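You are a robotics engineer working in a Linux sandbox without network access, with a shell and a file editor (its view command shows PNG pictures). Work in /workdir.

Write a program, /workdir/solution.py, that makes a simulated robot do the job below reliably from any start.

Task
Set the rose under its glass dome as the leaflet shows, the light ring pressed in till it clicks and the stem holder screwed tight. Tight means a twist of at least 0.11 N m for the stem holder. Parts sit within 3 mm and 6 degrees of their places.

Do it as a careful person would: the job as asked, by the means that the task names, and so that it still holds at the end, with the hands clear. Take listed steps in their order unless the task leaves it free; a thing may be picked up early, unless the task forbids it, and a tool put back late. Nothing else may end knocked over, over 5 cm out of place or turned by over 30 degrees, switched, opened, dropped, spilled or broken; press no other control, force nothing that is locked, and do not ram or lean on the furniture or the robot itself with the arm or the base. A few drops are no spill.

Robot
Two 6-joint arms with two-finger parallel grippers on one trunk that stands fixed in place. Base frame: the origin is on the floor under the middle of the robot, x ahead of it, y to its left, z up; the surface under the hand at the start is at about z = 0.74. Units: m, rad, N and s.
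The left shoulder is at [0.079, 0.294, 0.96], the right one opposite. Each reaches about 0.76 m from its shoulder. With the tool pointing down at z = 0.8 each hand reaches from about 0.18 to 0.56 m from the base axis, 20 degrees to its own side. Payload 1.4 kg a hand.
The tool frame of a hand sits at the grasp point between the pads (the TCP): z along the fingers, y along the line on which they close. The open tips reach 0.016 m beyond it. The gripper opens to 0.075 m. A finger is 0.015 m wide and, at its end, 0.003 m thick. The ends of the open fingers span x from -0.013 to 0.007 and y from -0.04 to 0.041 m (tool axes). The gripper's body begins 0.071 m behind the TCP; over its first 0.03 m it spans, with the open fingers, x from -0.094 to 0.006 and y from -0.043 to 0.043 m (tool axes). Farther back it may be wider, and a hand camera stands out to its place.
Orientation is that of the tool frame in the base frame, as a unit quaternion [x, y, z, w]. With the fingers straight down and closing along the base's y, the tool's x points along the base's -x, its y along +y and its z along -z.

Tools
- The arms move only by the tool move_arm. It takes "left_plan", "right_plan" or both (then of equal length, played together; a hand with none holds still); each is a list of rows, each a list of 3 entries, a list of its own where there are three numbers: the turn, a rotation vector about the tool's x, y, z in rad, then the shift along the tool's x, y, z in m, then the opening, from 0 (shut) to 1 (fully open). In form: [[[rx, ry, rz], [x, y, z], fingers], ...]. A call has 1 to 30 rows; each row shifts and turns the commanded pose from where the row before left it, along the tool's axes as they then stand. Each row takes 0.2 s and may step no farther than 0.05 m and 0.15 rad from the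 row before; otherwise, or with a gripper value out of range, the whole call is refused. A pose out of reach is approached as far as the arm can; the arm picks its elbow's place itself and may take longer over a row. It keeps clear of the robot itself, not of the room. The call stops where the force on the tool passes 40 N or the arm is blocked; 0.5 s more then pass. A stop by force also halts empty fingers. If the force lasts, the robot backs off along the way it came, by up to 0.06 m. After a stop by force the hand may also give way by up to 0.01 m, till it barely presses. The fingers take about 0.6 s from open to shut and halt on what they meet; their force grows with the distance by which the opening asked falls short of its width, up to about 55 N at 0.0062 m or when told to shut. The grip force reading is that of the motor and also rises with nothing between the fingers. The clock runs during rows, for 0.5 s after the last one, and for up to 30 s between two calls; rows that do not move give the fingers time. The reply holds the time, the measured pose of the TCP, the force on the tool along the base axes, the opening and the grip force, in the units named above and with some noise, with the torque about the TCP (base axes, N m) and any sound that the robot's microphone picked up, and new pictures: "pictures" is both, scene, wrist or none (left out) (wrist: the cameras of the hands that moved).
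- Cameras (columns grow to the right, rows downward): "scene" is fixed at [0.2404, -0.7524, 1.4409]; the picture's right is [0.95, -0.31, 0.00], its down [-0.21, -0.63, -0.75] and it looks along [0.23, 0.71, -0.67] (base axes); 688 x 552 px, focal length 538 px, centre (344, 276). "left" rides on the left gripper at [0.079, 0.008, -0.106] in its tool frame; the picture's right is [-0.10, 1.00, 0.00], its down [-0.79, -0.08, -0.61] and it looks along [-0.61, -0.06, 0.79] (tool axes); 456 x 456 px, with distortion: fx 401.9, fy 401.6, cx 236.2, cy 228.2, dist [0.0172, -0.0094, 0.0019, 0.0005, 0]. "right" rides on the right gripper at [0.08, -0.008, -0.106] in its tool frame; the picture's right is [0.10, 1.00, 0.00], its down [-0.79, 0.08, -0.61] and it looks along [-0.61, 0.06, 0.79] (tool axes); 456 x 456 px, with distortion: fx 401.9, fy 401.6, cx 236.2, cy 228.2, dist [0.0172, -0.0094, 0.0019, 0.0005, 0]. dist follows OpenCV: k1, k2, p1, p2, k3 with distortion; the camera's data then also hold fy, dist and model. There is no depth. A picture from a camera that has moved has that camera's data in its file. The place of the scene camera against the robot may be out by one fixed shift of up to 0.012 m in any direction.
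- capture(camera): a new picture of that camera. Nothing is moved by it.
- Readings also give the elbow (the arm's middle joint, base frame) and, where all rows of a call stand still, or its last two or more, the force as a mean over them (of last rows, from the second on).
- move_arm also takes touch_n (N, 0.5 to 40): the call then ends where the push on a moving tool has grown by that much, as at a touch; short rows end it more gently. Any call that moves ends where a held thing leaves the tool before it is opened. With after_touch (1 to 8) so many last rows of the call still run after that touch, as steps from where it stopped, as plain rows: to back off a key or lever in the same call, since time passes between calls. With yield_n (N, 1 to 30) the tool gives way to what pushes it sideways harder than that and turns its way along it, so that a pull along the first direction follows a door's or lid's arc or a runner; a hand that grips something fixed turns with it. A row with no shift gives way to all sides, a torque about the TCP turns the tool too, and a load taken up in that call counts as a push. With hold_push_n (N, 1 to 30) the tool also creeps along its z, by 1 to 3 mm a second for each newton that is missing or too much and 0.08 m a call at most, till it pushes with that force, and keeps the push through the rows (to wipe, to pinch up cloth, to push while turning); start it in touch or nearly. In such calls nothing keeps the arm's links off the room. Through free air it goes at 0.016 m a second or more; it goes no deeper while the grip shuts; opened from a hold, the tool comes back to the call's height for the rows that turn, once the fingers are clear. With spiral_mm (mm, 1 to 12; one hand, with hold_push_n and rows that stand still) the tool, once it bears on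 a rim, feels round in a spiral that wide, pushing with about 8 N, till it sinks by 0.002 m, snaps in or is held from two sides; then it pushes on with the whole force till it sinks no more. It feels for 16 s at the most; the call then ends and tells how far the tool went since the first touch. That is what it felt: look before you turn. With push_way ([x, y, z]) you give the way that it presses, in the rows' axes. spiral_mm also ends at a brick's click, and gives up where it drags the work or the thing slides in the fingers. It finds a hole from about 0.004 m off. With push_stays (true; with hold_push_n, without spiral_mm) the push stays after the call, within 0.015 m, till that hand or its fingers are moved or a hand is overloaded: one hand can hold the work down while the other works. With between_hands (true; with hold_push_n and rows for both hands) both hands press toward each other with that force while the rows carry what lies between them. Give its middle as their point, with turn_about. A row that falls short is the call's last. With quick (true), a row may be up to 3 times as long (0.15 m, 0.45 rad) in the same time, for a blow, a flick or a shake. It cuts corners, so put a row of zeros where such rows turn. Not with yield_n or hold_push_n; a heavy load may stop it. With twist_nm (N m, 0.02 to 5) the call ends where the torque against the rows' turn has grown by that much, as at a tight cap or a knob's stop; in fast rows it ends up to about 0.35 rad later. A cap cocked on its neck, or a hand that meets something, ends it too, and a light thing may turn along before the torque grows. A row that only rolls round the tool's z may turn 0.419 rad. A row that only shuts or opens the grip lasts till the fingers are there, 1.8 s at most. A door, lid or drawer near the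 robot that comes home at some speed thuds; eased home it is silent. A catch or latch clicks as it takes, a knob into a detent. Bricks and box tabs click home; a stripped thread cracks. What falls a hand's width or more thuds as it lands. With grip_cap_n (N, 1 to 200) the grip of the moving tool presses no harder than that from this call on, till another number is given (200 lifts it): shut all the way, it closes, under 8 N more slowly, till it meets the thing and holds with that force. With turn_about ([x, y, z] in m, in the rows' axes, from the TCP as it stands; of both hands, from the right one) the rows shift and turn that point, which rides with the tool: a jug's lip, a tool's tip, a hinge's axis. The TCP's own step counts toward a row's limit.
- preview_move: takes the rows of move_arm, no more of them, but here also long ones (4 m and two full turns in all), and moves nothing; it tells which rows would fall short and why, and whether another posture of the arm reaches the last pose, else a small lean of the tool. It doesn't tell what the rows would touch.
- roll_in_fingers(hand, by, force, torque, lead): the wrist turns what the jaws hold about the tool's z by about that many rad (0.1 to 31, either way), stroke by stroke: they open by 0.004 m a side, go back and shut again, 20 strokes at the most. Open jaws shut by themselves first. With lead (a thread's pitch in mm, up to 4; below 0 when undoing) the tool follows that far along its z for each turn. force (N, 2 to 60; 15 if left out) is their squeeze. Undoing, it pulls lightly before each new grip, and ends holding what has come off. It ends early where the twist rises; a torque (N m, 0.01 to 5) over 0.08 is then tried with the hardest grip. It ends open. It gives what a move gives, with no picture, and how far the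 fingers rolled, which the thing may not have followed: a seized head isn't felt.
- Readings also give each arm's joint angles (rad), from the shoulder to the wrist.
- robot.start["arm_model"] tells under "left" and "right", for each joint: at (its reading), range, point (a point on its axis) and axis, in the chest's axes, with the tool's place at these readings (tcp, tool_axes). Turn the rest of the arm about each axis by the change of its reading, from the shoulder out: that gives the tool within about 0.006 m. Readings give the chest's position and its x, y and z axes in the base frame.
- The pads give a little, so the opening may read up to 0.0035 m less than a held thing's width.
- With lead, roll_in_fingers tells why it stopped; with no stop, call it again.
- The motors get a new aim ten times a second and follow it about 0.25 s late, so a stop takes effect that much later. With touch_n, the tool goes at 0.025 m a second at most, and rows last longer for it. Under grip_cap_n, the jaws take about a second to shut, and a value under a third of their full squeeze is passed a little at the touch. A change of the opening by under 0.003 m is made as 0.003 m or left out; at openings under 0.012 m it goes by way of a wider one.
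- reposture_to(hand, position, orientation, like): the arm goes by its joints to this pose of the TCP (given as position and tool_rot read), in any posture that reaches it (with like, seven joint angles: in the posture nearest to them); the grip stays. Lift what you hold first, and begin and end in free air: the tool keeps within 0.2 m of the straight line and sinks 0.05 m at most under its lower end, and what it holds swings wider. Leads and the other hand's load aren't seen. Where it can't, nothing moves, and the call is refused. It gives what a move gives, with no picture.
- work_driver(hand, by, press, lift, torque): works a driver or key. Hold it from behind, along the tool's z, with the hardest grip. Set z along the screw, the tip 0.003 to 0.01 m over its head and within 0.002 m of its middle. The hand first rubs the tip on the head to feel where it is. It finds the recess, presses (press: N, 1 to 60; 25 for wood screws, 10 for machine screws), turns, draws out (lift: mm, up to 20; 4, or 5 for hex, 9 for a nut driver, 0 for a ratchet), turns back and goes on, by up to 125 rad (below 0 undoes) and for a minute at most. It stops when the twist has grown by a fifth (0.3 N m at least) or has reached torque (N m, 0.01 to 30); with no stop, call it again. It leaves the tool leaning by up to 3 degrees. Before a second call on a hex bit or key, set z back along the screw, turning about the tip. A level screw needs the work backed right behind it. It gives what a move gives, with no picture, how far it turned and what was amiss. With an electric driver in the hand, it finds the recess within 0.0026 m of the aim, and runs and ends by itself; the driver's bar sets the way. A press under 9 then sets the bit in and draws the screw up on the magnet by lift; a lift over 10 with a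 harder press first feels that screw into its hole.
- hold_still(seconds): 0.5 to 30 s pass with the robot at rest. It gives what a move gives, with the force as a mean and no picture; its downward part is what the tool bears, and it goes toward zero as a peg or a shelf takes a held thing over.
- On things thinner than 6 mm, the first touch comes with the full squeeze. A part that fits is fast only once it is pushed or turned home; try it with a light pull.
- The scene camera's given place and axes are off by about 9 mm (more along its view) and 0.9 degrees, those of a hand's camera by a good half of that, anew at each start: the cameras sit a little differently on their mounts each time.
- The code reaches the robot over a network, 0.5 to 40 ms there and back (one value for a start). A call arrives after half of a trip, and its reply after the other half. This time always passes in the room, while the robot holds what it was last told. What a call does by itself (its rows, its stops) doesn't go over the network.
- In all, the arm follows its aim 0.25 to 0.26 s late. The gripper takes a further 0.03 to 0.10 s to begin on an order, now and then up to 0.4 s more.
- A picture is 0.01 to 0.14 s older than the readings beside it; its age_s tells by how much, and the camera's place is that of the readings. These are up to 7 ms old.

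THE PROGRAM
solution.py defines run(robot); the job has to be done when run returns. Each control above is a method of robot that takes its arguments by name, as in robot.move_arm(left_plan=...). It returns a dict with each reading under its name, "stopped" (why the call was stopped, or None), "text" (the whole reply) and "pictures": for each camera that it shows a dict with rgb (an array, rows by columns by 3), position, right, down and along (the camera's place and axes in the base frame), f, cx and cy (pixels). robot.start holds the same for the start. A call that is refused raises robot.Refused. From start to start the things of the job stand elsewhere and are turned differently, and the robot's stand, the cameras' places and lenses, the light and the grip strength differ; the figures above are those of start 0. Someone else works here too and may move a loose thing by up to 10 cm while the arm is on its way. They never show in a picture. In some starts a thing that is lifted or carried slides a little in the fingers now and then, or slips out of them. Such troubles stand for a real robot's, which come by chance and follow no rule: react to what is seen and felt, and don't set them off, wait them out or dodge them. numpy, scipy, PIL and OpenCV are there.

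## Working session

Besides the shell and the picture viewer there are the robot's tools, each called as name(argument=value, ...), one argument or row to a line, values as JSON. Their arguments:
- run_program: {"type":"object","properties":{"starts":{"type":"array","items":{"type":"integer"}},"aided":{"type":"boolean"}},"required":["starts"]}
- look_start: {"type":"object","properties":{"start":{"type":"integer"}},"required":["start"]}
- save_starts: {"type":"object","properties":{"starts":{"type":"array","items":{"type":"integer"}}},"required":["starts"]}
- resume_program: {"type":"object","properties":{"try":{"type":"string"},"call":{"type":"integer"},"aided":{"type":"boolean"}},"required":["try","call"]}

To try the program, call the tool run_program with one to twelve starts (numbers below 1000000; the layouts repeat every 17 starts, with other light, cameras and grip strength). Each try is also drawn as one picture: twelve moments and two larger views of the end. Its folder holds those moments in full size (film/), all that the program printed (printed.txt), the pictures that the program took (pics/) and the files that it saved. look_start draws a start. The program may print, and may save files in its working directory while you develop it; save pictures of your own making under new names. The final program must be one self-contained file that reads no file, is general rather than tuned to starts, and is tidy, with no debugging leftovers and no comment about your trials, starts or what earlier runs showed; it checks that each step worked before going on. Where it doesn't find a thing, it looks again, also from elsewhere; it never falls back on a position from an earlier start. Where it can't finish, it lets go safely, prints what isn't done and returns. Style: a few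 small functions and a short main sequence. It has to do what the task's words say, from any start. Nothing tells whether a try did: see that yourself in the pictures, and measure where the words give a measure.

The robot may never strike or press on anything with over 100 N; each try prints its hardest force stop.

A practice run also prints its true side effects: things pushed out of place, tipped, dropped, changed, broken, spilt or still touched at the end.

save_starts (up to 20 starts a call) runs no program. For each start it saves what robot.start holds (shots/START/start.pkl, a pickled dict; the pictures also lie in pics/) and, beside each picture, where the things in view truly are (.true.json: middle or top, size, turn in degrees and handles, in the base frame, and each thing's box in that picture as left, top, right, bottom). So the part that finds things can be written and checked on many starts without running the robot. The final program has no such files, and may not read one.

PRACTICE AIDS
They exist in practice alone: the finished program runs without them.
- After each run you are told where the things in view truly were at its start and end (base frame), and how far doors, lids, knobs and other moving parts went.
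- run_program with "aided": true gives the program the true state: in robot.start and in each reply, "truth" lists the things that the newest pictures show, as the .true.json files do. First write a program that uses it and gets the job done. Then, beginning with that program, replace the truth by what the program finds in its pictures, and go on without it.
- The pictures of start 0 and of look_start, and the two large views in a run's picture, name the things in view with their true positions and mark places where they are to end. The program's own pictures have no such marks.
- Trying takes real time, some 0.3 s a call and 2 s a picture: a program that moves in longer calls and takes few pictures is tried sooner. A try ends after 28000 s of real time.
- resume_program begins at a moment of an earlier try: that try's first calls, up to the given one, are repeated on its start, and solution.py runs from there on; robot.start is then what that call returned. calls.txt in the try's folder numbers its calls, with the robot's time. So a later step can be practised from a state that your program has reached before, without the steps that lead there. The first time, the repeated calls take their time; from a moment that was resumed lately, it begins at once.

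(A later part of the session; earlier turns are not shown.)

```bash
cd /workdir; cat s l r t; for s in 0 1 2 3; do echo == $s; grep -E "AGAIN|TROUBLE|SAT|END|plan |unreach|Trace|Error|down|!!" runs/029_start$s/log.txt | cut -c1-170; done
```

```text
#!/bin/sh
# usage: ./s run  -> overview of all starts
for d in /workdir/runs/$1*; do echo "== $(basename $d)"; grep -a "AGAIN\|TROUBLE\|END\|Error\|!!\|File " $d/log.txt | grep -av "'snap'\|!! move_arm stopped" | sed 's/array//g; s/np.float64//g; s/[][(),'"'"']//g; s/T://g; s/; the commanded.*//; s/stopped in row [0-9]* //' | tr -s ' ' | cut -c1-${2:-210} | awk '{k=$0; sub(/^[0-9]+ [0-9]+s /,"",k); if(k!=p)print; p=k}'; done
#!/bin/sh
# usage: ./l run [lines]
cat /workdir/runs/$1*/log.txt | sed 's/array//g; s/np.float64//g; s/[][(),'"'"']//g; s/\. / /g' | tr -s ' ' | cut -c1-${3:-200} | tail -${2:-40}
#!/bin/sh
# usage: ./r RUN_startS from to [width] -> compact log lines between two call numbers
sed 's/array//g; s/np.float64//g; s/[][(),'"'"']//g; s/\. / /g; s/; the commanded.*//' /workdir/runs/$1/log.txt | tr -s ' ' | awk -v a=$2 -v b=$3 '$1>=a && $1<=b && !/^[0-9]+ [0-9]+s !! move_arm stopped/ {$2=""; print}' | cut -c1-${4:-130}
#!/bin/sh
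awk -v a=$2 -v b=$3 '$1>=a && $1<=b' /workdir/runs/$1/trace.txt | sed 's/[][]//g' | tr -s ' '
== 0
[92 208s] plan plinth left 20 0.0 [0.43 0.14] True
[125 261s] plan plinth left 20 0.0 [0.43 0.14] True
[148 284s] plan ring left 2 15.0 [0.44 0.14] True
[169 308s] plan ring left 2 15.0 [0.44 0.14] True
[204 344s] down 0.0 0.0 [ 0.4 -0.1  0.2  0.1 -0.4  0.3] [-2.8  2.3  8.2]
[235 371s] !! move_arm None {'heard': 'snap'} []
[236 372s] SAT ring [0. 0. 0. 0. 0. 0.] True T:-0,0 y229 t0 z24-37
[236 372s] plan moss left 1 0.0 [0.44 0.14] True
[259 403s] plan moss left 1 0.0 [0.44 0.14] True
[302 444s] down 0.0 0.0 [ 0.6 -0.4  0.1 -0.2  0.1  0.1] [-0.1  0.5  3.5]
[308 451s] SAT moss [ 0.6  0.6 -0.5 -0.   0.  30.5] True T:-0,0 y315 t0 z24-48
[308 451s] plan holder right 7 70.0 [0.32 0.09] False
[335 494s] plan holder right 7 70.0 [0.32 0.09] False
[359 526s] plan holder left 0 0.0 [0.44 0.14] True
[367 548s] AGAIN the holder is not where it was seen
[369 551s] plan holder left 0 0.0 [0.43 0.14] True
[392 576s] plan holder left 0 0.0 [0.43 0.14] True
[427 616s] down 0.0 0.0 [ 0.6 -0.2  3.2  0.7 -0.3 -0.3] [-0.8  0.1  8.6]
[633 885s] SAT holder [ 0.3  0.2 -0.3  0.1 -0.1 -3.9] True T:-0,0 y73 t0 z48-82
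[633 885s] plan sprig left 55 52.0 [ 0.35 -0.07] False
[664 919s] plan sprig left 55 52.0 [ 0.35 -0.07] False
[684 943s] plan sprig left 65 0.0 [0.44 0.14] True
[716 983s] plan sprig left 65 0.0 [0.44 0.14] True
[744 1012s] down 0.0 0.0 [ 0.6  0.1 21.7  0.1 -0.6  0.5] [ 0.3 -0.8  5.4]
[758 1023s] down 0.0015 0.0 [-1.3 -1.9 22.1 -0.3 -0.   0. ] [ 1.8 -1.3  6.8]
[776 1037s] down -0.0008 0.0013 [ 1.8 -0.9 21.7 -0.2 -0.2 -0.1] [ 2.3 -0.4  5.9]
[793 1050s] down -0.0008 -0.0013 [-1.   0.7 20.9 -0.5 -0.1 -0.4] [ 1.9 -1.6  7.4]
[810 1063s] down 0.0009 0.0016 [ 0.9 -1.5 20.9  0.1 -0.   0.3] [-1.  -0.3  7.4]
[827 1076s] down -0.0018 0.0 [ 2.3  1.2 21.3 -0.2  0.1 -0.1] [ 1.3 -1.4  7.9]
[843 1088s] down 0.0009 -0.0016 [-1.3 -0.5 21.2 -0.2  0.2 -0.2] [0.  0.1 4.2]
[847 1091s] AGAIN the sprig did not go in
[850 1095s] plan sprig left 65 0.0 [0.44 0.14] True
[875 1123s] down 0.0 0.0 [ 0.2 -0.2 22.3  0.1 -0.8  0.3] [-0.1 -0.7  8.3]
[891 1135s] down 0.0015 0.0 [-2.  -1.7 22.7 -0.3 -0.1  0. ] [ 0.3 -1.   5.9]
[907 1147s] down -0.0008 0.0013 [ 1.5 -0.1 23.1 -0.5 -0.2 -0. ] [0.7 0.1 8.6]
[921 1158s] down -0.0008 -0.0013 [ 0.1  0.8 22.9 -0.5 -0.4 -0.2] [0.3 0.1 5.5]
[938 1171s] down 0.0009 0.0016 [ 1.3 -2.  22.7  0.2 -0.1  0.3] [ 1.7 -1.8  8.4]
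[954 1183s] down -0.0018 0.0 [ 1.   1.4 22.  -0.3  0.1 -0.3] [ 1.5 -1.8  9.4]
[970 1195s] down 0.0009 -0.0016 [-1.   0.4 22.6 -0.1 -0.3 -0.3] [ 0.2 -1.   5.1]
[973 1198s] AGAIN the sprig did not go in
[998 1227s] plan sprig left 2 15.0 [0.44 0.14] True
[1025 1255s] plan sprig left 2 15.0 [0.44 0.14] True
[1049 1281s] down 0.0 0.0 [ 0.7 -0.1 21.2 -0.1  0.5 -0.1] [0.4 0.2 5.8]
[1064 1293s] down 0.0015 0.0 [ 0.3  1.4 20.9 -0.3  0.6  0. ] [-1.1  0.5  5.5]
[1080 1305s] down -0.0008 0.0013 [-0.9 -0.2 20.2 -0.3  0.6 -0.1] [-3.   1.1  6.1]
[1098 1319s] down -0.0008 -0.0013 [ 2.  -1.  20.4  0.2 -0.2 -0.4] [-1.1  0.9  5.2]
[1115 1332s] down 0.0009 0.0016 [-0.5  1.4 20.4 -0.2  0.4 -0. ] [ 0.1 -0.3  5.4]
[1134 1346s] down -0.0018 0.0 [-0.6 -1.1 19.8  0.3 -0.2 -0.2] [-1.8  1.4  5.9]
[1150 1358s] down 0.0009 -0.0016 [ 2.2  0.7 20.2  0.3 -0.3 -0.4] [-0.6  0.5  3.7]
[1153 1361s] AGAIN the sprig did not go in
[1156 1364s] plan sprig left 2 15.0 [0.44 0.14] True
[1183 1396s] down 0.0 0.0 [ 0.5 -0.2 22.  -0.2  0.5 -0.2] [-0.4  1.1  6.5]
[1201 1409s] down 0.0015 0.0 [ 1.5  2.  21.2 -0.3  0.6 -0.1] [-0.6  0.4  6.9]
[1220 1424s] down -0.0008 0.0013 [-1.1  0.3 20.6  0.1  0.  -0.1] [-2.4  1.5  8.1]
[1238 1437s] down -0.0008 -0.0013 [ 1.6 -0.7 20.1  0.2 -0.1 -0.4] [-0.8  0.4  4.6]
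[1255 1450s] down 0.0009 0.0016 [-0.2  2.6 21.2 -0.1  0.4  0. ] [-0.4 -0.6  6.1]
[1276 1466s] down -0.0018 0.0 [ 1.6 -0.4 19.5  0.2 -0.4 -0.3] [-1.8 -0.3  9.8]
[1302 1485s] down 0.0009 -0.0016 [ 0.8 -0.   6.5 -0.3  0.4 -0.1] [-1.6  0.8 11.3]
[1309 1492s] SAT sprig [ 1.4 -0.4 -0.6  0.1 -0.   9.6] False T:-0,0 y10 t0 z59-74
[1309 1492s] AGAIN the sprig does not sit right
[1311 1495s] plan sprig left 10 15.0 [0.44 0.14] True
[1340 1530s] plan sprig left 10 15.0 [0.44 0.14] True
[1382 1568s] down 0.0 0.0 [ 1.9  0.2 -0.4 -0.5 -0.2  0.2] [ 0.4 -1.2  0.6]
[1389 1577s] SAT sprig [ 0.4  0.4 -0.2 -0.   0.  -0.9] True T:-0,0 y0 t0 z59-74
[1389 1577s] plan rose right 10 90.0 [0.43 0.14] True
[1414 1613s] plan rose right 10 90.0 [0.43 0.14] True
[1459 1669s] down 0.0 0.0 [-0.1  0.3 -0.5 -0.1 -0.1  0.3] [-0.8 -0.8  0.4]
[1472 1698s] SAT rose [  0.9  -0.2  -0.3  -5.1   0.1 149.5] True T:-2,1 y256 t4 z60-148
[1472 1698s] plan dome right 4 60.0 [0.44 0.14] True
[1501 1737s] plan dome right 4 60.0 [0.44 0.14] True
[1502 1739s] !! move_arm stopped in row 6 (right hand): the held thing left the tool; the commanded pose is now the measured one {} []
[1502 1739s] AGAIN stopped in row 6 (right hand): the held thing left the tool; the commanded pose is now the measured one
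[1514 1764s] plan dome right 4 60.0 [0.44 0.14] True
[1537 1795s] plan dome right 4 60.0 [0.44 0.14] True
[1622 1901s] down 0.0 0.0 [ 1.1  1.1 -0.3  0.3 -0.6 -0. ] [ 0.8 -0.3 -1.2]
[1635 1930s] SAT dome [  0.1   0.7  -0.4  -0.    0.  103.3] True T:-1,1 y27 t0 z21-186
[1635 1930s] plan plate right 1 54.0 [0.39 0.11] True
[1659 1966s] plan plate right 1 54.0 [0.39 0.11] True
[1695 2006s] down 0.0 0.0 [ 0.2  1.5  3.9  0.6  0.4 -0.5] [-3.5 -4.1  6.2]
[1708 2016s] down 0.0015 0.0 [ 0.9  1.1  5.3 -0.5 -0.1  0.1] [-5.  -3.7  4.9]
[1723 2027s] down -0.0008 0.0013 [ 0.1  1.3  5.6 -0.3 -0.2 -0.1] [-4.1 -4.   4.8]
[1741 2041s] down -0.0008 -0.0013 [-0.4  1.2  4.8  0.4 -0.1 -0.3] [-3.9 -4.2  6.5]
[1755 2052s] down 0.0009 0.0016 [ 0.8  1.3  4.9 -0.2 -0.2 -0.3] [-4.5 -4.   6. ]
[1774 2066s] down -0.0018 0.0 [-1.2  0.7  5.   0.3 -0.1 -0.1] [-2.7 -2.4  5.4]
[1791 2079s] down 0.0009 -0.0016 [ 1.6  1.5  0.5  0.   0.  -0.4] [-0.9 -1.8  2.1]
[1798 2089s] SAT plate [ 0.5 -0.5 -1.   0.   0.  -1. ] True T:0,-56 y0 t0 z29-56
[1804 2109s] END ring=T:-0,0 y229 t0 z24-37 moss=T:-0,0 y314 t0 z24-48 holder=T:-0,0 y74 t0 z48-82 sprig=T:-0,0 y0 t0 z59-74 rose=T:-2,1 y256 t4 z60-149 dome=T:-0,1 y28 t
== 1
[100 240s] plan plinth right 45 0.0 [ 0.39 -0.07] True
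[134 278s] plan plinth right 45 0.0 [ 0.39 -0.07] True
[157 302s] plan ring left 2 15.0 [ 0.39 -0.07] True
[180 336s] plan ring left 2 15.0 [ 0.39 -0.07] True
[212 370s] down 0.0 0.0 [ 0.8  0.6  0.6  0.4  0.7 -0.2] [ 0.7 -0.7  8.7]
[239 394s] !! move_arm None {'heard': 'snap'} []
[241 397s] SAT ring [0. 0. 0. 0. 0. 0.] True T:0,-0 y242 t0 z24-37
[241 397s] plan moss right 2 15.0 [ 0.39 -0.07] True
[269 436s] plan moss right 2 15.0 [ 0.39 -0.07] True
[310 476s] down 0.0 0.0 [ 0.5  1.6  2.6  0.2 -0.3  0.6] [ 0.5 -0.1  8.3]
[315 484s] SAT moss [ -0.8   0.3   0.2   0.    0.  149.8] True T:-1,1 y329 t0 z24-48
[315 484s] plan holder left 9 105.0 [0.34 0.16] False
[341 528s] plan holder left 9 105.0 [0.34 0.16] False
[356 552s] plan holder left 7 70.0 [0.38 0.06] False
[387 588s] plan holder left 7 70.0 [0.38 0.06] False
[403 615s] plan holder right 0 0.0 [ 0.39 -0.07] True
[431 660s] plan holder right 0 0.0 [ 0.39 -0.07] True
[465 696s] down 0.0 0.0 [ 0.4 -0.3  3.8 -0.2 -0.3 -0. ] [-1.8  0.   6.3]
[656 951s] SAT holder [-0.8  0.4 -0.9 -0.  -0.1  2.7] True T:0,0 y96 t0 z48-82
[656 951s] plan sprig right 4 35.0 [ 0.39 -0.07] True
[680 979s] plan sprig right 4 35.0 [ 0.39 -0.07] True
[709 1012s] down 0.0 0.0 [ 3.3  0.3 19.9 -0.6 -1.  -0.2] [-2.6 -1.2  6.7]
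[726 1025s] down 0.0015 0.0 [ 2.2 -1.7 20.6  0.4  0.2 -0.6] [-1.9 -1.1  5.5]
[744 1039s] down -0.0008 0.0013 [ 1.9  0.4 19.4  0.3  0.  -0.5] [-2.3 -1.6  6.6]
[760 1052s] down -0.0008 -0.0013 [-0.9 -0.5 21.3  0.3  0.2 -0.6] [-2.9 -1.1  5.6]
[776 1064s] down 0.0009 0.0016 [ 3.6  0.1 19.9  0.3  0.1 -0.3] [-1.4 -1.9  8.1]
[794 1078s] down -0.0018 0.0 [-2.   1.9 21.8  0.5  0.1 -0.4] [-1.5 -1.3  4.8]
[811 1091s] down 0.0009 -0.0016 [-0.3 -2.1 21.3  0.6  0.1 -0.8] [-1.9 -1.6  6.7]
[813 1093s] AGAIN the sprig did not go in
[815 1095s] plan sprig right 4 35.0 [ 0.39 -0.07] True
[826 1112s] AGAIN the sprig is not where it should be
[846 1140s] plan sprig right 67 25.0 [ 0.39 -0.07] True
[867 1163s] plan sprig right 67 25.0 [ 0.39 -0.07] True
[896 1193s] down 0.0 0.0 [-1.7  0.4 20.4  0.1  0.6 -0.3] [-0.1  0.1  5.4]
[923 1215s] down 0.0015 0.0 [-7.3  2.3  9.2  0.1  1.4 -0.3] [-2.7 -0.9 15.2]
[942 1230s] down -0.0008 0.0013 [-5.   0.6 20.2  0.3  1.2  0.1] [-1.   0.4  9. ]
[956 1241s] down -0.0008 -0.0013 [-1.5  0.6 24.4  0.4  1.4 -0.4] [2.6 1.7 2.3]
[974 1255s] down 0.0009 0.0016 [-5.5  0.5 20.1  0.1  0.8 -0.2] [-1.6 -1.4  8. ]
[988 1266s] down -0.0018 0.0 [-3.1 -0.5 23.6  0.3  1.3 -0.2] [0.9 0.  3.5]
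[1007 1280s] down 0.0009 -0.0016 [-2.7  3.2 21.6  0.4  1.3 -0.6] [-0.7 -0.4  3.9]
[1008 1281s] AGAIN the sprig did not go in
[1010 1284s] plan sprig right 67 25.0 [ 0.39 -0.07] True
[1022 1302s] AGAIN the sprig is not where it should be
[1024 1305s] plan sprig right 67 25.0 [ 0.39 -0.07] True
[1035 1322s] AGAIN the sprig is not where it should be
[1057 1353s] plan sprig right 2 15.0 [ 0.39 -0.07] True
[1077 1374s] plan sprig right 2 15.0 [ 0.39 -0.07] True
[1101 1402s] down 0.0 0.0 [-0.5  1.1 21.7 -0.   0.8  0.1] [-1.9 -1.4  5.2]
[1118 1415s] down 0.0015 0.0 [ 2.  -1.6 21.6 -0.2  0.1 -0.2] [-0.6  0.5  5. ]
[1135 1428s] down -0.0008 0.0013 [ 0.7  0.6 21.2 -0.2  0.2 -0.3] [-1.2 -1.3  5. ]
[1152 1441s] down -0.0008 -0.0013 [-1.3 -0.3 20.6 -0.1 -0.  -0.6] [-0.8 -0.6  5.4]
[1170 1455s] down 0.0009 0.0016 [ 2.6 -0.  20.4 -0.1 -0.  -0.4] [-0.4 -0.8  7.4]
[1186 1468s] down -0.0018 0.0 [-1.8  1.5 20.7 -0.   0.2 -0.4] [-0.3  0.2  6.3]
[1203 1481s] down 0.0009 -0.0016 [-0.4 -2.  20.4 -0.1 -0.  -0.6] [ 0.4 -0.4  6.5]
[1205 1483s] AGAIN the sprig did not go in
[1207 1485s] plan sprig right 2 15.0 [ 0.39 -0.07] True
[1232 1515s] down 0.0 0.0 [ 0.5 -0.  20.5 -0.   0.2  0.3] [-0.2  0.8  6.4]
[1247 1527s] down 0.0015 0.0 [ 1.2 -1.5 20.6 -0.2 -0.2  0.1] [ 0.3 -0.4  8.7]
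[1264 1540s] down -0.0008 0.0013 [ 1.2  2.6 20.6 -0.2 -0.1  0.2] [ 0.6 -0.7  7.6]
[1279 1552s] down -0.0008 -0.0013 [-1.5  0.1 20.7 -0.2 -0.2 -0.2] [0.3 1.  9. ]
[1295 1564s] down 0.0009 0.0016 [ 3.2 -0.2 20.2 -0.2 -0.2 -0. ] [1.3 0.3 7.3]
[1313 1578s] down -0.0018 0.0 [ 0.1  1.1 20.5 -0.1 -0.3 -0.3] [0.2 0.8 8.1]
[1331 1592s] down 0.0009 -0.0016 [ 1.1 -2.5 20.1 -0.1 -0.2 -0.7] [-1.  -0.4  5.6]
[1333 1594s] AGAIN the sprig did not go in
[1335 1596s] plan sprig right 2 15.0 [ 0.39 -0.07] True
[1360 1626s] down 0.0 0.0 [ 0.3  0.3 22.2  0.4  0.1  0. ] [-0.1  0.6  7.6]
[1375 1638s] down 0.0015 0.0 [ 0.5 -0.7 21.7  0.2 -0.2 -0.2] [-1.1 -0.5  7.1]
[1392 1651s] down -0.0008 0.0013 [ 0.4  1.8 21.8  0.1 -0.4 -0.2] [-1.  -0.5  8.2]
[1408 1663s] down -0.0008 -0.0013 [-1.1  0.1 21.7  0.2 -0.3 -0.5] [-1.9 -1.4  7.1]
[1424 1676s] down 0.0009 0.0016 [ 1.9  0.7 21.9  0.2  0.3  0.1] [ 0.1 -0.6  6.9]
[1440 1688s] down -0.0018 0.0 [-0.6  1.4 22.1 -0.  -0.3 -0.2] [0.  0.3 8.5]
[1456 1700s] down 0.0009 -0.0016 [-0.4 -1.9 21.8  0.1 -0.4 -0.6] [-1.5 -0.7  5.8]
[1458 1702s] AGAIN the sprig did not go in
[1460 1705s] TROUBLE the sprig could not be put in its place
[1496 1751s] END ring=T:0,0 y241 t0 z24-37 moss=T:0,0 y328 t0 z24-48 holder=T:0,0 y96 t0 z48-82 sprig=T:-137,-125 y179 t0 z0-15 rose=T:61,302 y201 t90 z0-43 dome=T:126,20
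== 2
[79 171s] plan plinth right 25 0.0 [ 0.45 -0.09] True
[102 208s] plan plinth right 25 0.0 [ 0.45 -0.09] True
[122 228s] plan ring right 2 15.0 [ 0.45 -0.09] True
[142 250s] plan ring right 2 15.0 [ 0.45 -0.09] True
[179 285s] down 0.0 0.0 [ 1.  -0.7  0.5 -0.3 -0.9  0.2] [ 0.2 -2.3  5.5]
[219 318s] !! move_arm None {'heard': 'snap'} []
[221 320s] SAT ring [0. 0. 0. 0. 0. 0.] True T:0,0 y71 t0 z24-37
[221 320s] plan moss left 3 25.0 [ 0.45 -0.09] True
[250 358s] plan moss left 3 25.0 [ 0.45 -0.09] True
[297 403s] down 0.0 0.0 [-0.1 -0.3  1.6 -0.2  0.  -0.2] [-0.9  1.   6.1]
[303 409s] SAT moss [ 0.9  0.  -0.2 -0.  -0.  15.2] True T:1,-0 y87 t0 z24-48
[303 409s] plan holder left 14 125.0 [0.29 0.21] False
[334 451s] plan holder left 14 125.0 [0.29 0.21] False
[352 476s] plan holder left 7 70.0 [0.3  0.03] False
[378 511s] plan holder left 7 70.0 [0.3  0.03] False
[407 547s] plan holder right 0 0.0 [ 0.45 -0.09] True
[430 584s] plan holder right 0 0.0 [ 0.45 -0.09] True
[459 613s] down 0.0 0.0 [-0.   0.4  3.3 -0.3 -0.3 -0.1] [-1.1  0.7  5.4]
[660 873s] SAT holder [ 0.5  0.5 -0.3 -0.  -0.  -1.1] True T:0,0 y222 t0 z48-82
[660 873s] plan sprig right 10 15.0 [ 0.45 -0.09] True
[682 900s] plan sprig right 10 15.0 [ 0.45 -0.09] True
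[716 937s] down 0.0 0.0 [-0.  -1.2 16.2  0.   0.3  0.2] [-3.9 -0.8 14.7]
[744 958s] down 0.0015 0.0 [ 2.   1.1 -0.4 -0.1 -0.  -0.1] [-1.2 -0.1  0.8]
[749 963s] SAT sprig [ 1.4  0.2 -1.   0.   0.   0.5] True T:0,0 y181 t0 z59-74
[749 963s] plan rose right 2 70.0 [ 0.45 -0.09] True
[777 1000s] plan rose right 2 70.0 [ 0.45 -0.09] True
[819 1048s] down 0.0 0.0 [-0.5 -1.5 -0.1 -1.1  0.3 -0.1] [-0.1 -0.6  1.4]
[825 1054s] AGAIN the rose is not where it should be
[834 1079s] plan rose left 10 90.0 [ 0.45 -0.09] True
[860 1115s] plan rose left 10 90.0 [ 0.45 -0.09] True
[906 1171s] down 0.0 0.0 [-0.5 -0.2 -0.5 -0.5  0.6  0.2] [-1.3 -0.2  1.4]
[919 1199s] SAT rose [ -0.2   0.2  -0.2   1.1  -2.7 -30.5] True T:-3,0 y42 t5 z60-149
[919 1199s] plan dome right 3 50.0 [ 0.45 -0.09] True
[950 1244s] plan dome right 3 50.0 [ 0.45 -0.09] True
[1052 1356s] down 0.0 0.0 [ 1.7 -0.5  0.4  0.1  0.2  0.2] [-1.9 -0.6  1.6]
[1061 1376s] SAT dome [ 0.6  0.3 -0.1  0.   0.  91.5] True T:0,0 y28 t0 z21-186
[1061 1376s] plan plate right 3 47.0 [ 0.4  -0.11] True
[1087 1415s] plan plate right 3 47.0 [ 0.4  -0.11] True
[1128 1456s] down 0.0 0.0 [ 1.7  0.2  3.4  0.1 -1.4  0.9] [-2.2  2.1  4.5]
[1135 1462s] SAT plate [ 0.6 -0.9 -0.8  0.  -0.  -0.4] True T:-1,-56 y0 t0 z29-56
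[1142 1484s] END ring=T:0,0 y72 t0 z24-37 moss=T:0,0 y88 t0 z24-48 holder=T:0,0 y221 t0 z48-82 sprig=T:0,1 y186 t0 z59-74 rose=T:-3,0 y42 t5 z60-149 dome=T:0,1 y28 t0 z21
== 3
[81 179s] plan plinth left 65 0.0 [0.35 0.09] True
[116 236s] plan plinth left 65 0.0 [0.35 0.09] True
[140 263s] plan ring left 1 0.0 [0.34 0.09] True
[160 285s] plan ring left 1 0.0 [0.34 0.09] True
[195 320s] down 0.0 0.0 [-0.3 -0.2  1.5  0.1  0.5 -0.5] [-0.3 -0.1  5.6]
[223 344s] !! move_arm None {'heard': 'snap'} []
[224 345s] SAT ring [0. 0. 0. 0. 0. 0.] True T:0,0 y68 t0 z24-37
[224 345s] plan moss left 4 35.0 [0.34 0.09] True
[251 381s] plan moss left 4 35.0 [0.34 0.09] True
[292 422s] down 0.0 0.0 [ 0.9 -0.2  1.1 -0.  -0.5  0. ] [-2.3  2.2  8.7]
[299 432s] SAT moss [  0.4  -0.   -0.3   0.    0.  -44.9] True T:0,0 y261 t0 z24-48
[299 432s] plan holder left 21 110.0 [0.55 0.15] False
[324 472s] plan holder left 21 110.0 [0.55 0.15] False
[345 500s] plan holder left 7 70.0 [0.49 0.14] False
[373 537s] plan holder left 7 70.0 [0.49 0.14] False
[393 567s] plan holder left 0 0.0 [0.34 0.09] True
[414 594s] plan holder left 0 0.0 [0.34 0.09] True
[449 634s] down 0.0 0.0 [ 1.  -0.5  3.4 -0.2 -0.5 -0.1] [ 0.5 -0.4  6.5]
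[643 887s] SAT holder [ 1.  -0.6 -1.9  0.   0.  -1.4] True T:0,0 y244 t0 z48-82
[643 887s] plan sprig left 66 15.0 [0.34 0.09] True
[666 914s] plan sprig left 66 15.0 [0.34 0.09] True
[690 941s] down 0.0 0.0 [-0.2 -0.1 21.9  0.1  0.2  0.4] [-0.5 -1.1  5.5]
[705 952s] down 0.0015 0.0 [-2.1  0.2 19.6 -0.2  0.2 -0.4] [-1.1  0.1  5.7]
[721 964s] down -0.0008 0.0013 [ 0.3 -0.8 20.1 -0.3  0.1 -0.5] [0.1 0.1 4.9]
[745 982s] down -0.0008 -0.0013 [-2.5  1.6  9.3 -0.4  0.9 -0.6] [-2.6  1.7 20.6]
[761 994s] down 0.0009 0.0016 [-1.1 -1.9 20.1 -0.2 -0.1  0.1] [-0.6  0.9  5. ]
[777 1006s] down -0.0018 0.0 [ 2.2  0.1 20.5 -0.3 -0.1 -0.6] [-0.2  0.9  9.5]
[795 1020s] down 0.0009 -0.0016 [-1.9  1.6 19.7 -0.1  0.1 -0.5] [-0.9  0.5  5.9]
[797 1021s] AGAIN the sprig did not go in
[799 1024s] plan sprig left 66 15.0 [0.34 0.09] True
[812 1046s] AGAIN the sprig is not where it should be
[837 1076s] plan sprig left 66 15.0 [0.34 0.09] True
[859 1098s] plan sprig left 66 15.0 [0.34 0.09] True
[890 1130s] down 0.0 0.0 [-0.2  0.2 20.6 -0.2  0.1  0.4] [-0.5 -0.7  6.4]
[906 1142s] down 0.0015 0.0 [-2.4 -0.7 20.2 -0.6  0.  -0.1] [-0.4  0.8  6.7]
[923 1154s] down -0.0008 0.0013 [ 0.8 -1.2 20.3 -0.4  0.1 -0.5] [0.4 0.8 7.1]
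[941 1168s] down -0.0008 -0.0013 [-0.4  1.6 19.7 -0.4  0.2 -0.7] [-2.   0.2  6.6]
[961 1183s] down 0.0009 0.0016 [-1.5 -1.6 19.8 -0.2  0.3  0.1] [-0.5 -0.1  6.6]
[980 1197s] down -0.0018 0.0 [ 2.1 -0.5 20.  -0.4  0.1 -0.7] [0.5 0.8 6.4]
[1001 1212s] down 0.0009 -0.0016 [-0.5  2.2 19.1 -0.2  0.2 -0.5] [-0.5  0.6  6.9]
[1004 1215s] AGAIN the sprig did not go in
[1007 1218s] plan sprig left 66 15.0 [0.34 0.09] True
[1036 1252s] down 0.0 0.0 [-0.6 -0.3 21.1  0.1  0.1  0. ] [-0.9  0.6  7.3]
[1052 1264s] down 0.0015 0.0 [-2.7  1.1 20.9  0.   0.1 -0.3] [0.8 0.1 5.5]
[1069 1276s] down -0.0008 0.0013 [ 0.6 -1.  20.6 -0.1 -0.  -0.5] [-1.5  2.4  9.8]
[1086 1289s] down -0.0008 -0.0013 [ 0.1  1.3 20.5  0.1  0.1 -0.9] [ 0.1 -1.   9.4]
[1118 1313s] down 0.0009 0.0016 [-1.1 -1.4 -0.3 -0.  -0.5  0.8] [-0.4 -0.1 -0.3]
[1124 1319s] SAT sprig [  0.2   0.1  -0.4   0.   -0.  179.3] True T:0,0 y180 t0 z59-74
[1124 1319s] plan rose right 8 68.0 [0.34 0.09] True
[1151 1357s] plan rose right 8 68.0 [0.34 0.09] True
[1195 1410s] down 0.0 0.0 [-2.1 -0.2 -0.4 -0.3  1.2  0. ] [ 0.8 -1.3  0.5]
[1206 1440s] SAT rose [-0.3  0.1 -1.3 -0.2  0.2 45.5] True T:0,1 y145 t2 z61-148
[1206 1440s] plan dome right 3 50.0 [0.34 0.09] True
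[1233 1476s] plan dome right 3 50.0 [0.34 0.09] True
[1333 1591s] down 0.0 0.0 [-1.6 -0.8 -0.1 -0.   0.6  0.3] [ 0.5 -0.4 -2. ]
[1344 1620s] !! move_arm None {} ["left hand out of reach, approached as far as the arm can: row 20 (row 20: the arm would meet the robot's body; short by 0.004 m and 0.0
[1344 1620s] AGAIN out of the left arm's reach
[1346 1623s] SAT dome [-0.  0.  0.  0.  0. 45.] True T:-1,-1 y130 t0 z21-186
[1346 1623s] plan plate right 1 54.0 [0.35 0.03] True
[1372 1658s] plan plate right 1 54.0 [0.35 0.03] True
[1411 1698s] down 0.0 0.0 [-0.9  0.1 -1.2  0.2 -0.1  0.3] [ 0.  -0.7  1. ]
[1416 1703s] SAT plate [-0.4 -0.4 -1.4  0.  -0.  -1. ] True T:-1,-56 y0 t0 z29-56
[1423 1723s] END ring=T:0,0 y68 t0 z24-37 moss=T:0,0 y261 t0 z24-48 holder=T:0,0 y244 t0 z48-82 sprig=T:0,0 y180 t0 z59-74 rose=T:0,1 y145 t2 z61-148 dome=T:-1,-1 y130 t0
```

```bash
cd /workdir && grep -a "grip sprig" runs/02[2-9]*/log.txt | sed 's/runs.//; s/log.txt//' | cut -c1-140; ./r 029_start3 643 800 120
```

```text
022_start9/:[686 960s]   grip sprig w 17.4 F 7.4 off [ 2.1 -0.  -0.8  0.3 -0.1  0.4]
025_start1/:[723 1016s]   grip sprig w 17.2 F 6.3 off [ 1.7 -0.  -2.7  0.  -0.2 -0.1]
025_start1/:[817 1153s]   grip sprig w 17.9 F 4.0 off [ 3.   0.  -1.2 -0.2  0.1  0.3]
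025_start1/:[908 1270s]   grip sprig w 18.3 F 3.1 off [-1.7 -0.  -0.9 -0.1 -0.5 -0.4]
025_start2/:[694 925s]   grip sprig w 17.8 F 4.3 off [ 1.7 -0.  -1.  -0.2 -0.1 -0.5]
025_start4/:[654 900s]   grip sprig w 17.3 F 5.0 off [ 0.8  0.  -0.9  0.1  0.1 -0.3]
026_start0/:[805 1162s]   grip sprig w 19.4 F 2.7 off [ 3.6  0.  -1.1 -0.4  1.2 -0.1]
026_start2/:[816 1058s]   grip sprig w 19.4 F 1.7 off [ 0.2  0.  -1.1 -0.2 -0.  -0.1]
026_start3/:[848 1105s]   grip sprig w 18.7 F 2.2 off [ 0.3  0.  -1.5  0.1 -0.  -0.2]
027_start1/:[690 999s]   grip sprig w 19.1 F 2.4 off [-0.  -0.  -0.9 -0.5 -0.5  0.2]
028_start1/:[693 1002s]   grip sprig w 16.4 F 9.9 off [ 1.4 -0.   0.4  0.6  0.5 -0.7]
029_start0/:[661 916s]   grip sprig w 17.9 F 5.0 off [-0.8 -0.   0.1 -0.1  0.6 -0. ]
029_start0/:[714 981s]   grip sprig w 17.0 F 7.1 off [ 0.2 -0.  -0.2  0.4 -0.4 -0.2]
029_start0/:[1023 1253s]   grip sprig w 17.3 F 7.8 off [ 1.   0.  -0.7  0.3 -0.6 -0. ]
029_start0/:[1337 1527s]   grip sprig w 20.6 F 6.5 off [ 0.3 -0.  -0.1 -0.3 -0.2  0. ]
029_start1/:[679 978s]   grip sprig w 17.5 F 5.7 off [ 2.4  0.  -0.1  0.4 -0.1 -0.4]
029_start1/:[866 1162s]   grip sprig w 16.8 F 7.7 off [ 2.   0.  -0.4  0.2  0.1 -0.4]
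029_start1/:[1076 1373s]   grip sprig w 16.8 F 8.3 off [ 1.1  0.  -1.4  0.1 -0.1 -0. ]
029_start2/:[681 898s]   grip sprig w 16.7 F 8.4 off [ 1.3 -0.  -1.1 -0.  -0.1 -0.3]
029_start3/:[664 912s]   grip sprig w 17.5 F 5.2 off [-1.  -0.  -0.4 -0.1  0.2 -0.5]
029_start3/:[857 1096s]   grip sprig w 17.3 F 6.9 off [ 0.8  0.  -1.1  0.3  0.1 -0.5]
643  v643 l plinth: -0.3 0.6 3.6 0 -0.2 0.4 n=302 s=0.57 w=0.77
643  v643 l holder part: 0.5 -0.8 -1.7 -0 0 -0.1 n=79 s=0.84 w=0.99
643  SAT holder 1 -0.6 -1.9 0 0 -1.4 True T:00 y244 t0 z48-82
643  frozen holder
643  plan sprig left 66 15.0 0.34 0.09 True
649  v649 l sprig: 1.4 0.2 -0.6 -0 0.1 0.1 n=204 s=0.97 w=1.00
664  grip sprig w 17.5 F 5.2 off -1 -0 -0.4 -0.1 0.2 -0.5
666  plan sprig left 66 15.0 0.34 0.09 True
669  v669 l sprig in hand: 0.5 -0.4 -0.5 -0 0 -0.3 n=128 s=0.86 w=0.71
673  v673 l plinth: -0.2 0.8 -0.9 -0.1 0.2 0.5 n=289 s=0.79 w=0.53
676  v676 r plinth: 0.8 -0.8 -3.1 -0.2 0.6 -0.5 n=245 s=0.59 w=0.82
676  v673 l sprig part: -1.2 0.5 2.4 -0 0 0.1 n=171 s=0.75 w=0.74
676  v676 r sprig part: -1.2 0.5 2.4 -0 0 0.1 n=171 s=0.75 w=0.74
676  miss 1.9 -1.1 40.4 0 -0 -0.7 T:-31 y179 t0 z99-115
690  down 0.0 0.0 -0.2 -0.1 21.9 0.1 0.2 0.4 -0.5 -1.1 5.5
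705  down 0.0015 0.0 -2.1 0.2 19.6 -0.2 0.2 -0.4 -1.1 0.1 5.7
721  down -0.0008 0.0013 0.3 -0.8 20.1 -0.3 0.1 -0.5 0.1 0.1 4.9
745  down -0.0008 -0.0013 -2.5 1.6 9.3 -0.4 0.9 -0.6 -2.6 1.7 20.6
761  down 0.0009 0.0016 -1.1 -1.9 20.1 -0.2 -0.1 0.1 -0.6 0.9 5
777  down -0.0018 0.0 2.2 0.1 20.5 -0.3 -0.1 -0.6 -0.2 0.9 9.5
795  down 0.0009 -0.0016 -1.9 1.6 19.7 -0.1 0.1 -0.5 -0.9 0.5 5.9
797  AGAIN the sprig did not go in
799  plan sprig left 66 15.0 0.34 0.09 True
```

```bash
cd /workdir && cat dev/show.py dev/off.py dev/exp12.py; ./r 028_start* 0 2000 140 | head -60; ls runs | tail -12
```

```text
"""show.py run n[:what] ... -> tmp/a.png with the fitted outlines"""
exec(open('/workdir/dev/off.py').read())
run=sys.argv[1]; ims=[]; things=make_things(); args=sys.argv[2:]; half,k,cols=120,1.4,4
if args[0].startswith('@'): half,k,cols=eval(args.pop(0)[1:])
for a in args:
    n,*what=a.split(':'); v=kept(f'/workdir/runs/{run}/v{int(n):04d}.pkl'); draw=[]; c=(228,228)
    for w in what:
        bare=w.endswith('-'); w=w.rstrip('-')
        T,v.pose=pickle.load(open(f'/workdir/runs/{run}/f{int(n):04d}_{w}.pkl','rb'))
        if not bare: draw+=overlay(v,T,things[w].shape)
        c=np.round(v.project(apply(T,things[w].corners.mean(0)))).astype(int)
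    ims.append(crop(v,c,half if what else 228,k if what else k*half/228,draw))
save('/workdir/tmp/a.png',sheet(ims,cols))
"""Offline helpers: exec the sources, rebuild kept views."""
import sys,glob,pickle,time; sys.path.insert(0,'/workdir')
exec(''.join(open(f).read() for f in sorted(glob.glob('/workdir/src/*.py'))))
from tools import load,truth,save,sheet,zoom
np.set_printoptions(precision=2,suppress=True,linewidth=180)
class FakeRobot:
    def __init__(s,start=0): s.start=load(start%17)
def pair(r):
    H={n:Hand(r,n) for n in('left','right')}; H['left'].other,H['right'].other=H['right'],H['left']; return H
def kept(path,hands=None,trim=True):
    o=pickle.load(open(path,'rb'))
    hands=hands or pair(FakeRobot()); h=hands[o['name']]
    h.other.q,h.other.width=o.get('other',(np.array([.6*h.other.side,-.3,.4,-.1,0,0]),.075))
    if trim and 'other_trim' in o: h.other.trim=o['other_trim'].copy()
    h.q,h.width=o['q'],o['width']
    if trim: h.trim=o['trim'].copy()
    v=View(h,o['picture']); v.raw=o['picture']['rgb']; v.truth=o['truth']; v.o=o
    return v
def mm(T):
    v=step_of(T); return np.r_[v[:3]*1e3,np.degrees(v[3:])]
def crop(v,centre,half,k,draw=(),flip=True):
    """Zoomed crop round a world point; draw: list of (pixels, colour)."""
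    c=np.round(v.project(np.array(centre,float))).astype(int) if len(centre)==3 else np.array(centre)
    M=np.array([[k,0,-(c[0]-half)*k],[0,k,-(c[1]-half)*k]],float)
    im=cv2.warpAffine(v.raw,M,(int(2*half*k),int(2*half*k)),flags=cv2.INTER_CUBIC)
    for uv,col in draw:
        for p in np.atleast_2d(uv)@M[:,:2].T+M[:,2]:
            if np.abs(p).max()<5000: cv2.circle(im,(int(round(p[0])),int(round(p[1]))),1,col,-1 if k>3 else 0)
    return np.ascontiguousarray(im[::-1,::-1]) if flip else im
def overlay(v,T,shape,reach=3):
    pts,n,tg,ok,_=match_shape(v,T,shape,reach); uv=v.project(apply(T,pts))
    return [(uv[ok],(0,255,255)),(uv[~ok],(255,0,255))]
def survey(s,run='007'):
    d=f'/workdir/runs/{run}_start{s}'; T,start=pickle.load(open(d+'/truth.pkl','rb')); trims,place=pickle.load(open(d+'/trim.pkl','rb'))
    r=FakeRobot(); r.start=start; hands=pair(r)
    for n in hands: hands[n].trim=trims[n]
    fs=[f for p in ('sl','cl','sr','cr') for f in sorted(glob.glob(d+f'/{p}[0-9].pkl'))]
    return [kept(f,hands,False) for f in fs],T,np.r_[np.array(place[:2])-T['marble plinth']['centre'][:2],0]
def best_views(vs,P,n=3):
    """Views that show the points clear of the fingers, nearest first."""
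    out=[]
    for v in vs:
        uv=v.project(P)
        if v.sees(uv).all(): out.append((norm(v.pose[:3,3]-P.mean(0)),v))
    return [v for d,v in sorted(out,key=lambda x:x[0])[:n]]
_h=open('/workdir/dev/hook.py').read()
exec(_h[_h.index('TRUE ='):_h.index('SPY = [None]')]); exec(_h[_h.index('def thaw'):_h.index('def report')])
def views_of(run,bench=None,last=9999):
    """All kept views of a run; with a bench, under its trims."""
    fs=[f for f in sorted(glob.glob(f'/workdir/runs/{run}/v0*.pkl')+glob.glob(f'/workdir/runs/{run}/v[1-9]*.pkl')) if int(f[-8:-4])<=last]; out=[]
    for f in fs:
        H=pair(FakeRobot())
        if bench:
            for h in bench.hands: H[h.name].trim=h.trim
        v=kept(f,H,not bench); v.n=int(f[-8:-4]); out.append(v)
    return out


def run(robot):
    bench = begin(robot, "026", "holder"); part = bench.things["sprig"]; handling = HANDLING["sprig"]; handling.force = 11
    try:
        goal = inv(bench.plinth.pose) @ bring(bench, part, bench.plinth.pose[None] @ handling.seat)
        hand = part.carrier
        above = lambda height: at(z=height) @ bench.plinth.pose @ goal @ inv(part.offset)
        bench.park(hand.other)
        bench.travel(hand, hand.solve(above(handling.lift))[0]); hand.slide(above(handling.lift), within=0.002)
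        F = rz(heading(hand.pose[:3, 1]) - np.pi / 2)
        rel = lambda: (F.T @ (hand.pose - above(0)))[:3, 3] * 1e3
        for offs in ([(0, 0), (1, 0), (-1, 0), (0, 1), (0, -1)], [(0, 0), (2, 0), (-2, 0), (0, 2), (0, -2)], [(1, 1), (-1, 1), (1, -1), (-1, -1), (0, 0)]):
            hand.play([]); sight_part(bench, part, hand, 2)
            log("miss", mm(inv(bench.plinth.pose @ goal) @ part.pose), true_rel(part.name), "off", mm(part.offset @ part.grip.pose), "w", hand.width)
            hand.settle(above(0.038), 0.002)
            for off in offs:
                D = at(*(F[:2, :2] @ off) / 1000)
                hand.lower(D @ above(0.0235)); first = rel(); f0 = hand.force[2]
                left = hand.lower(D @ above(0.017), 3.5, 0.004)
                log("peck", off, first, rel(), "IN" if left < 0.002 else "--", round(hand.force[2] - f0, 1))
                hand.slide(D @ above(0.03), within=0.002)
            hand.slide(above(0.038), within=0.002)
        for off in [(1.5, 0), (0, 1.5), (-1.5, -1.5)]:
            hand.play([]); sight_part(bench, part, hand, 2)
            log("miss", mm(inv(bench.plinth.pose @ goal) @ part.pose), true_rel(part.name), "off", mm(part.offset @ part.grip.pose), "w", hand.width)
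            hand.settle(above(0.038), 0.002)
            hand.lower(at(*(F[:2, :2] @ off) / 1000) @ above(0.024))
            log("entry", off, rel(), hand.force)
            q0, aim0 = hand.q.copy(), hand.aim.copy()
            with suppress(Trouble): hand.play([], 3, hold_push_n=4, spiral_mm=4, push_way=(-hand.pose[2, :3]).tolist())
            log("spiral", rel(), hand.force, [l for l in hand.reply["text"].split("\n") if not l.startswith(("left_", "right_", "chest", "clock"))])
            v = hand.look(); log("seen", v.n, true_rel(part.name))
            hand.slide(above(0.038), within=0.002)
    except Trouble as e: log("TROUBLE", e)
    except Exception: log(traceback.format_exc())
666  plan sprig right 4 35.0 0.39 -0.11 True
676  v676 r sprig: 8.5 -1.4 1.8 -0.2 0.2 -1.4 n=170 s=0.90 w=0.99
693  grip sprig w 16.4 F 9.9 off 1.4 -0 0.4 0.6 0.5 -0.7
695  plan sprig right 4 35.0 0.39 -0.11 True
703  v703 r plinth: -0.2 0.5 -2.9 -0.1 0.6 -0.2 n=168 s=0.80 w=0.27
705  v705 l plinth: -0 2.1 -1.7 -0.2 0.2 1.3 n=280 s=0.69 w=0.85
705  v703 r sprig part: -0.1 0.5 4.5 -0 -0 -0.3 n=110 s=0.59 w=0.72
705  v705 l sprig part: -0.1 0.5 4.5 -0 -0 -0.3 n=110 s=0.59 w=0.72
705  miss 0.2 0.8 45.7 -0.4 -0.4 -0.1 T:-0-1 y178 t1 z105-121 off -1.5 0.5 -3 0.8 0.5 -0.5 w 0.0164
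723  peck 0 0 0.02 -0.03 23.38 -0.12 0.27 17.08 IN 0.0
740  peck 1 0 0.76 -1.26 23.73 1.18 -0.15 17.42 IN 0.6
760  peck -1 0 -1.36 -0.78 23.84 -0.9 -0.71 16.73 IN -0.9
778  peck 0 1 0.07 0.89 23.54 0.62 1.39 17.23 IN 0.6
796  peck 0 -1 -0.85 -0.85 22.02 -0.33 -0.71 17.33 IN -0.9
805  v805 r plinth: -0.4 1.9 -0.5 -0.2 0.2 0.8 n=210 s=0.82 w=0.33
807  v807 l plinth: 1.5 1.1 -0.4 -0.2 0.1 0.7 n=278 s=0.68 w=0.86
807  v805 r sprig part: 0.5 1.1 -0.2 -0 -0 0.5 n=117 s=0.59 w=0.71
807  v807 l sprig part: 0.5 1.1 -0.2 -0 -0 0.5 n=117 s=0.59 w=0.71
807  miss -0.2 -0.9 38.5 -0.1 -0.1 0 T:01 y178 t1 z97-113 off -2.4 0.5 -2.1 0.5 0.5 -0.9 w 0.0207
824  peck 0 0 -0.01 0.81 23.43 0.57 0.49 16.21 IN 0.1
840  peck 2 0 2.77 0.38 23.82 2.58 -0.46 21.32 -- 8.6
862  peck -2 0 -2.36 0.33 23.65 -1.29 -0.69 17.48 IN 1.1
880  peck 0 2 1.23 1.44 23.32 0.71 1.94 21.72 -- 10.6
902  peck 0 -2 -0.31 -2.21 23.17 -0.04 -2.01 16.66 IN 0.4
909  v909 r plinth: -0.1 -0.2 0 -0.2 0.1 0.2 n=211 s=0.81 w=0.34
911  v911 l plinth: 1.4 1.1 -0.7 -0.1 0 0.6 n=278 s=0.68 w=0.86
911  v909 r sprig part: -0 0.4 0.2 -0 0 -0.1 n=118 s=0.60 w=0.71
911  v911 l sprig part: -0 0.4 0.2 -0 0 -0.1 n=118 s=0.60 w=0.71
911  miss 0.3 1.2 38.2 0 -0.1 0.3 T:-1-0 y178 t1 z97-113 off -2.8 0.7 -2 0.5 0.5 -0.8 w 0.0207
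927  peck 1 1 0.17 1.3 23.17 1.07 -0.35 17.15 IN -0.5
946  peck -1 1 -1.51 1.44 23.7 -0.27 -0.22 16.46 IN 0.5
965  peck 1 -1 0.47 -0.76 22.96 1.54 -0.61 19.76 -- 8.9
982  peck -1 -1 -1.75 -0.91 23.99 -0.3 -1.16 17.46 IN 1.3
1004  peck 0 0 0.35 0.01 23.86 -0.07 0.02 16.97 IN -0.3
1012  v1012 r plinth: 0.5 -0 -0 -0.1 0 -0 n=218 s=0.80 w=0.36
1014  v1014 l plinth: 0.6 0.9 -1.7 -0 0.1 0.6 n=280 s=0.69 w=0.86
1014  v1012 r sprig part: 0.1 0.9 0.3 -0 0 0.1 n=84 s=0.42 w=0.72
1014  v1014 l sprig part: 0.1 0.9 0.3 -0 0 0.1 n=84 s=0.42 w=0.72
1014  miss -1 1.2 37.6 0.1 0.2 0.3 T:1-0 y178 t3 z95-114 off -3.6 1.1 -1.8 0.5 0.5 -0.9 w 0.0207
1025  entry 1.5 0 1.54 0.17 24.4 -0.4 0.3 1
1026  spiral -4.57 -3.59 -3.47 -0.4 5.5 3.3 "right joints allow a turn about the tools z of: 2.793 -1.396" the right tool went since the fir
1027  seen 1027 T:10 y179 t3 z58-77
1034  v1034 r plinth: -2.4 -9.6 0 -0 0.1 0.8 n=162 s=0.76 w=0.27
1036  v1036 l plinth: -0.3 -0.4 -1.1 0 0.1 0.3 n=270 s=0.67 w=0.86
1036  v1034 r sprig part: -0.8 -0.6 0.7 -0 0 0.8 n=44 s=0.22 w=0.73
1036  v1036 l sprig part: -0.8 -0.6 0.7 -0 0 0.8 n=44 s=0.22 w=0.73
1036  TROUBLE the sprig is not where it should be
025_start3
025_start4
026_start0
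026_start1
026_start2
026_start3
027_start1
028_start1
029_start0
029_start1
029_start2
029_start3
```

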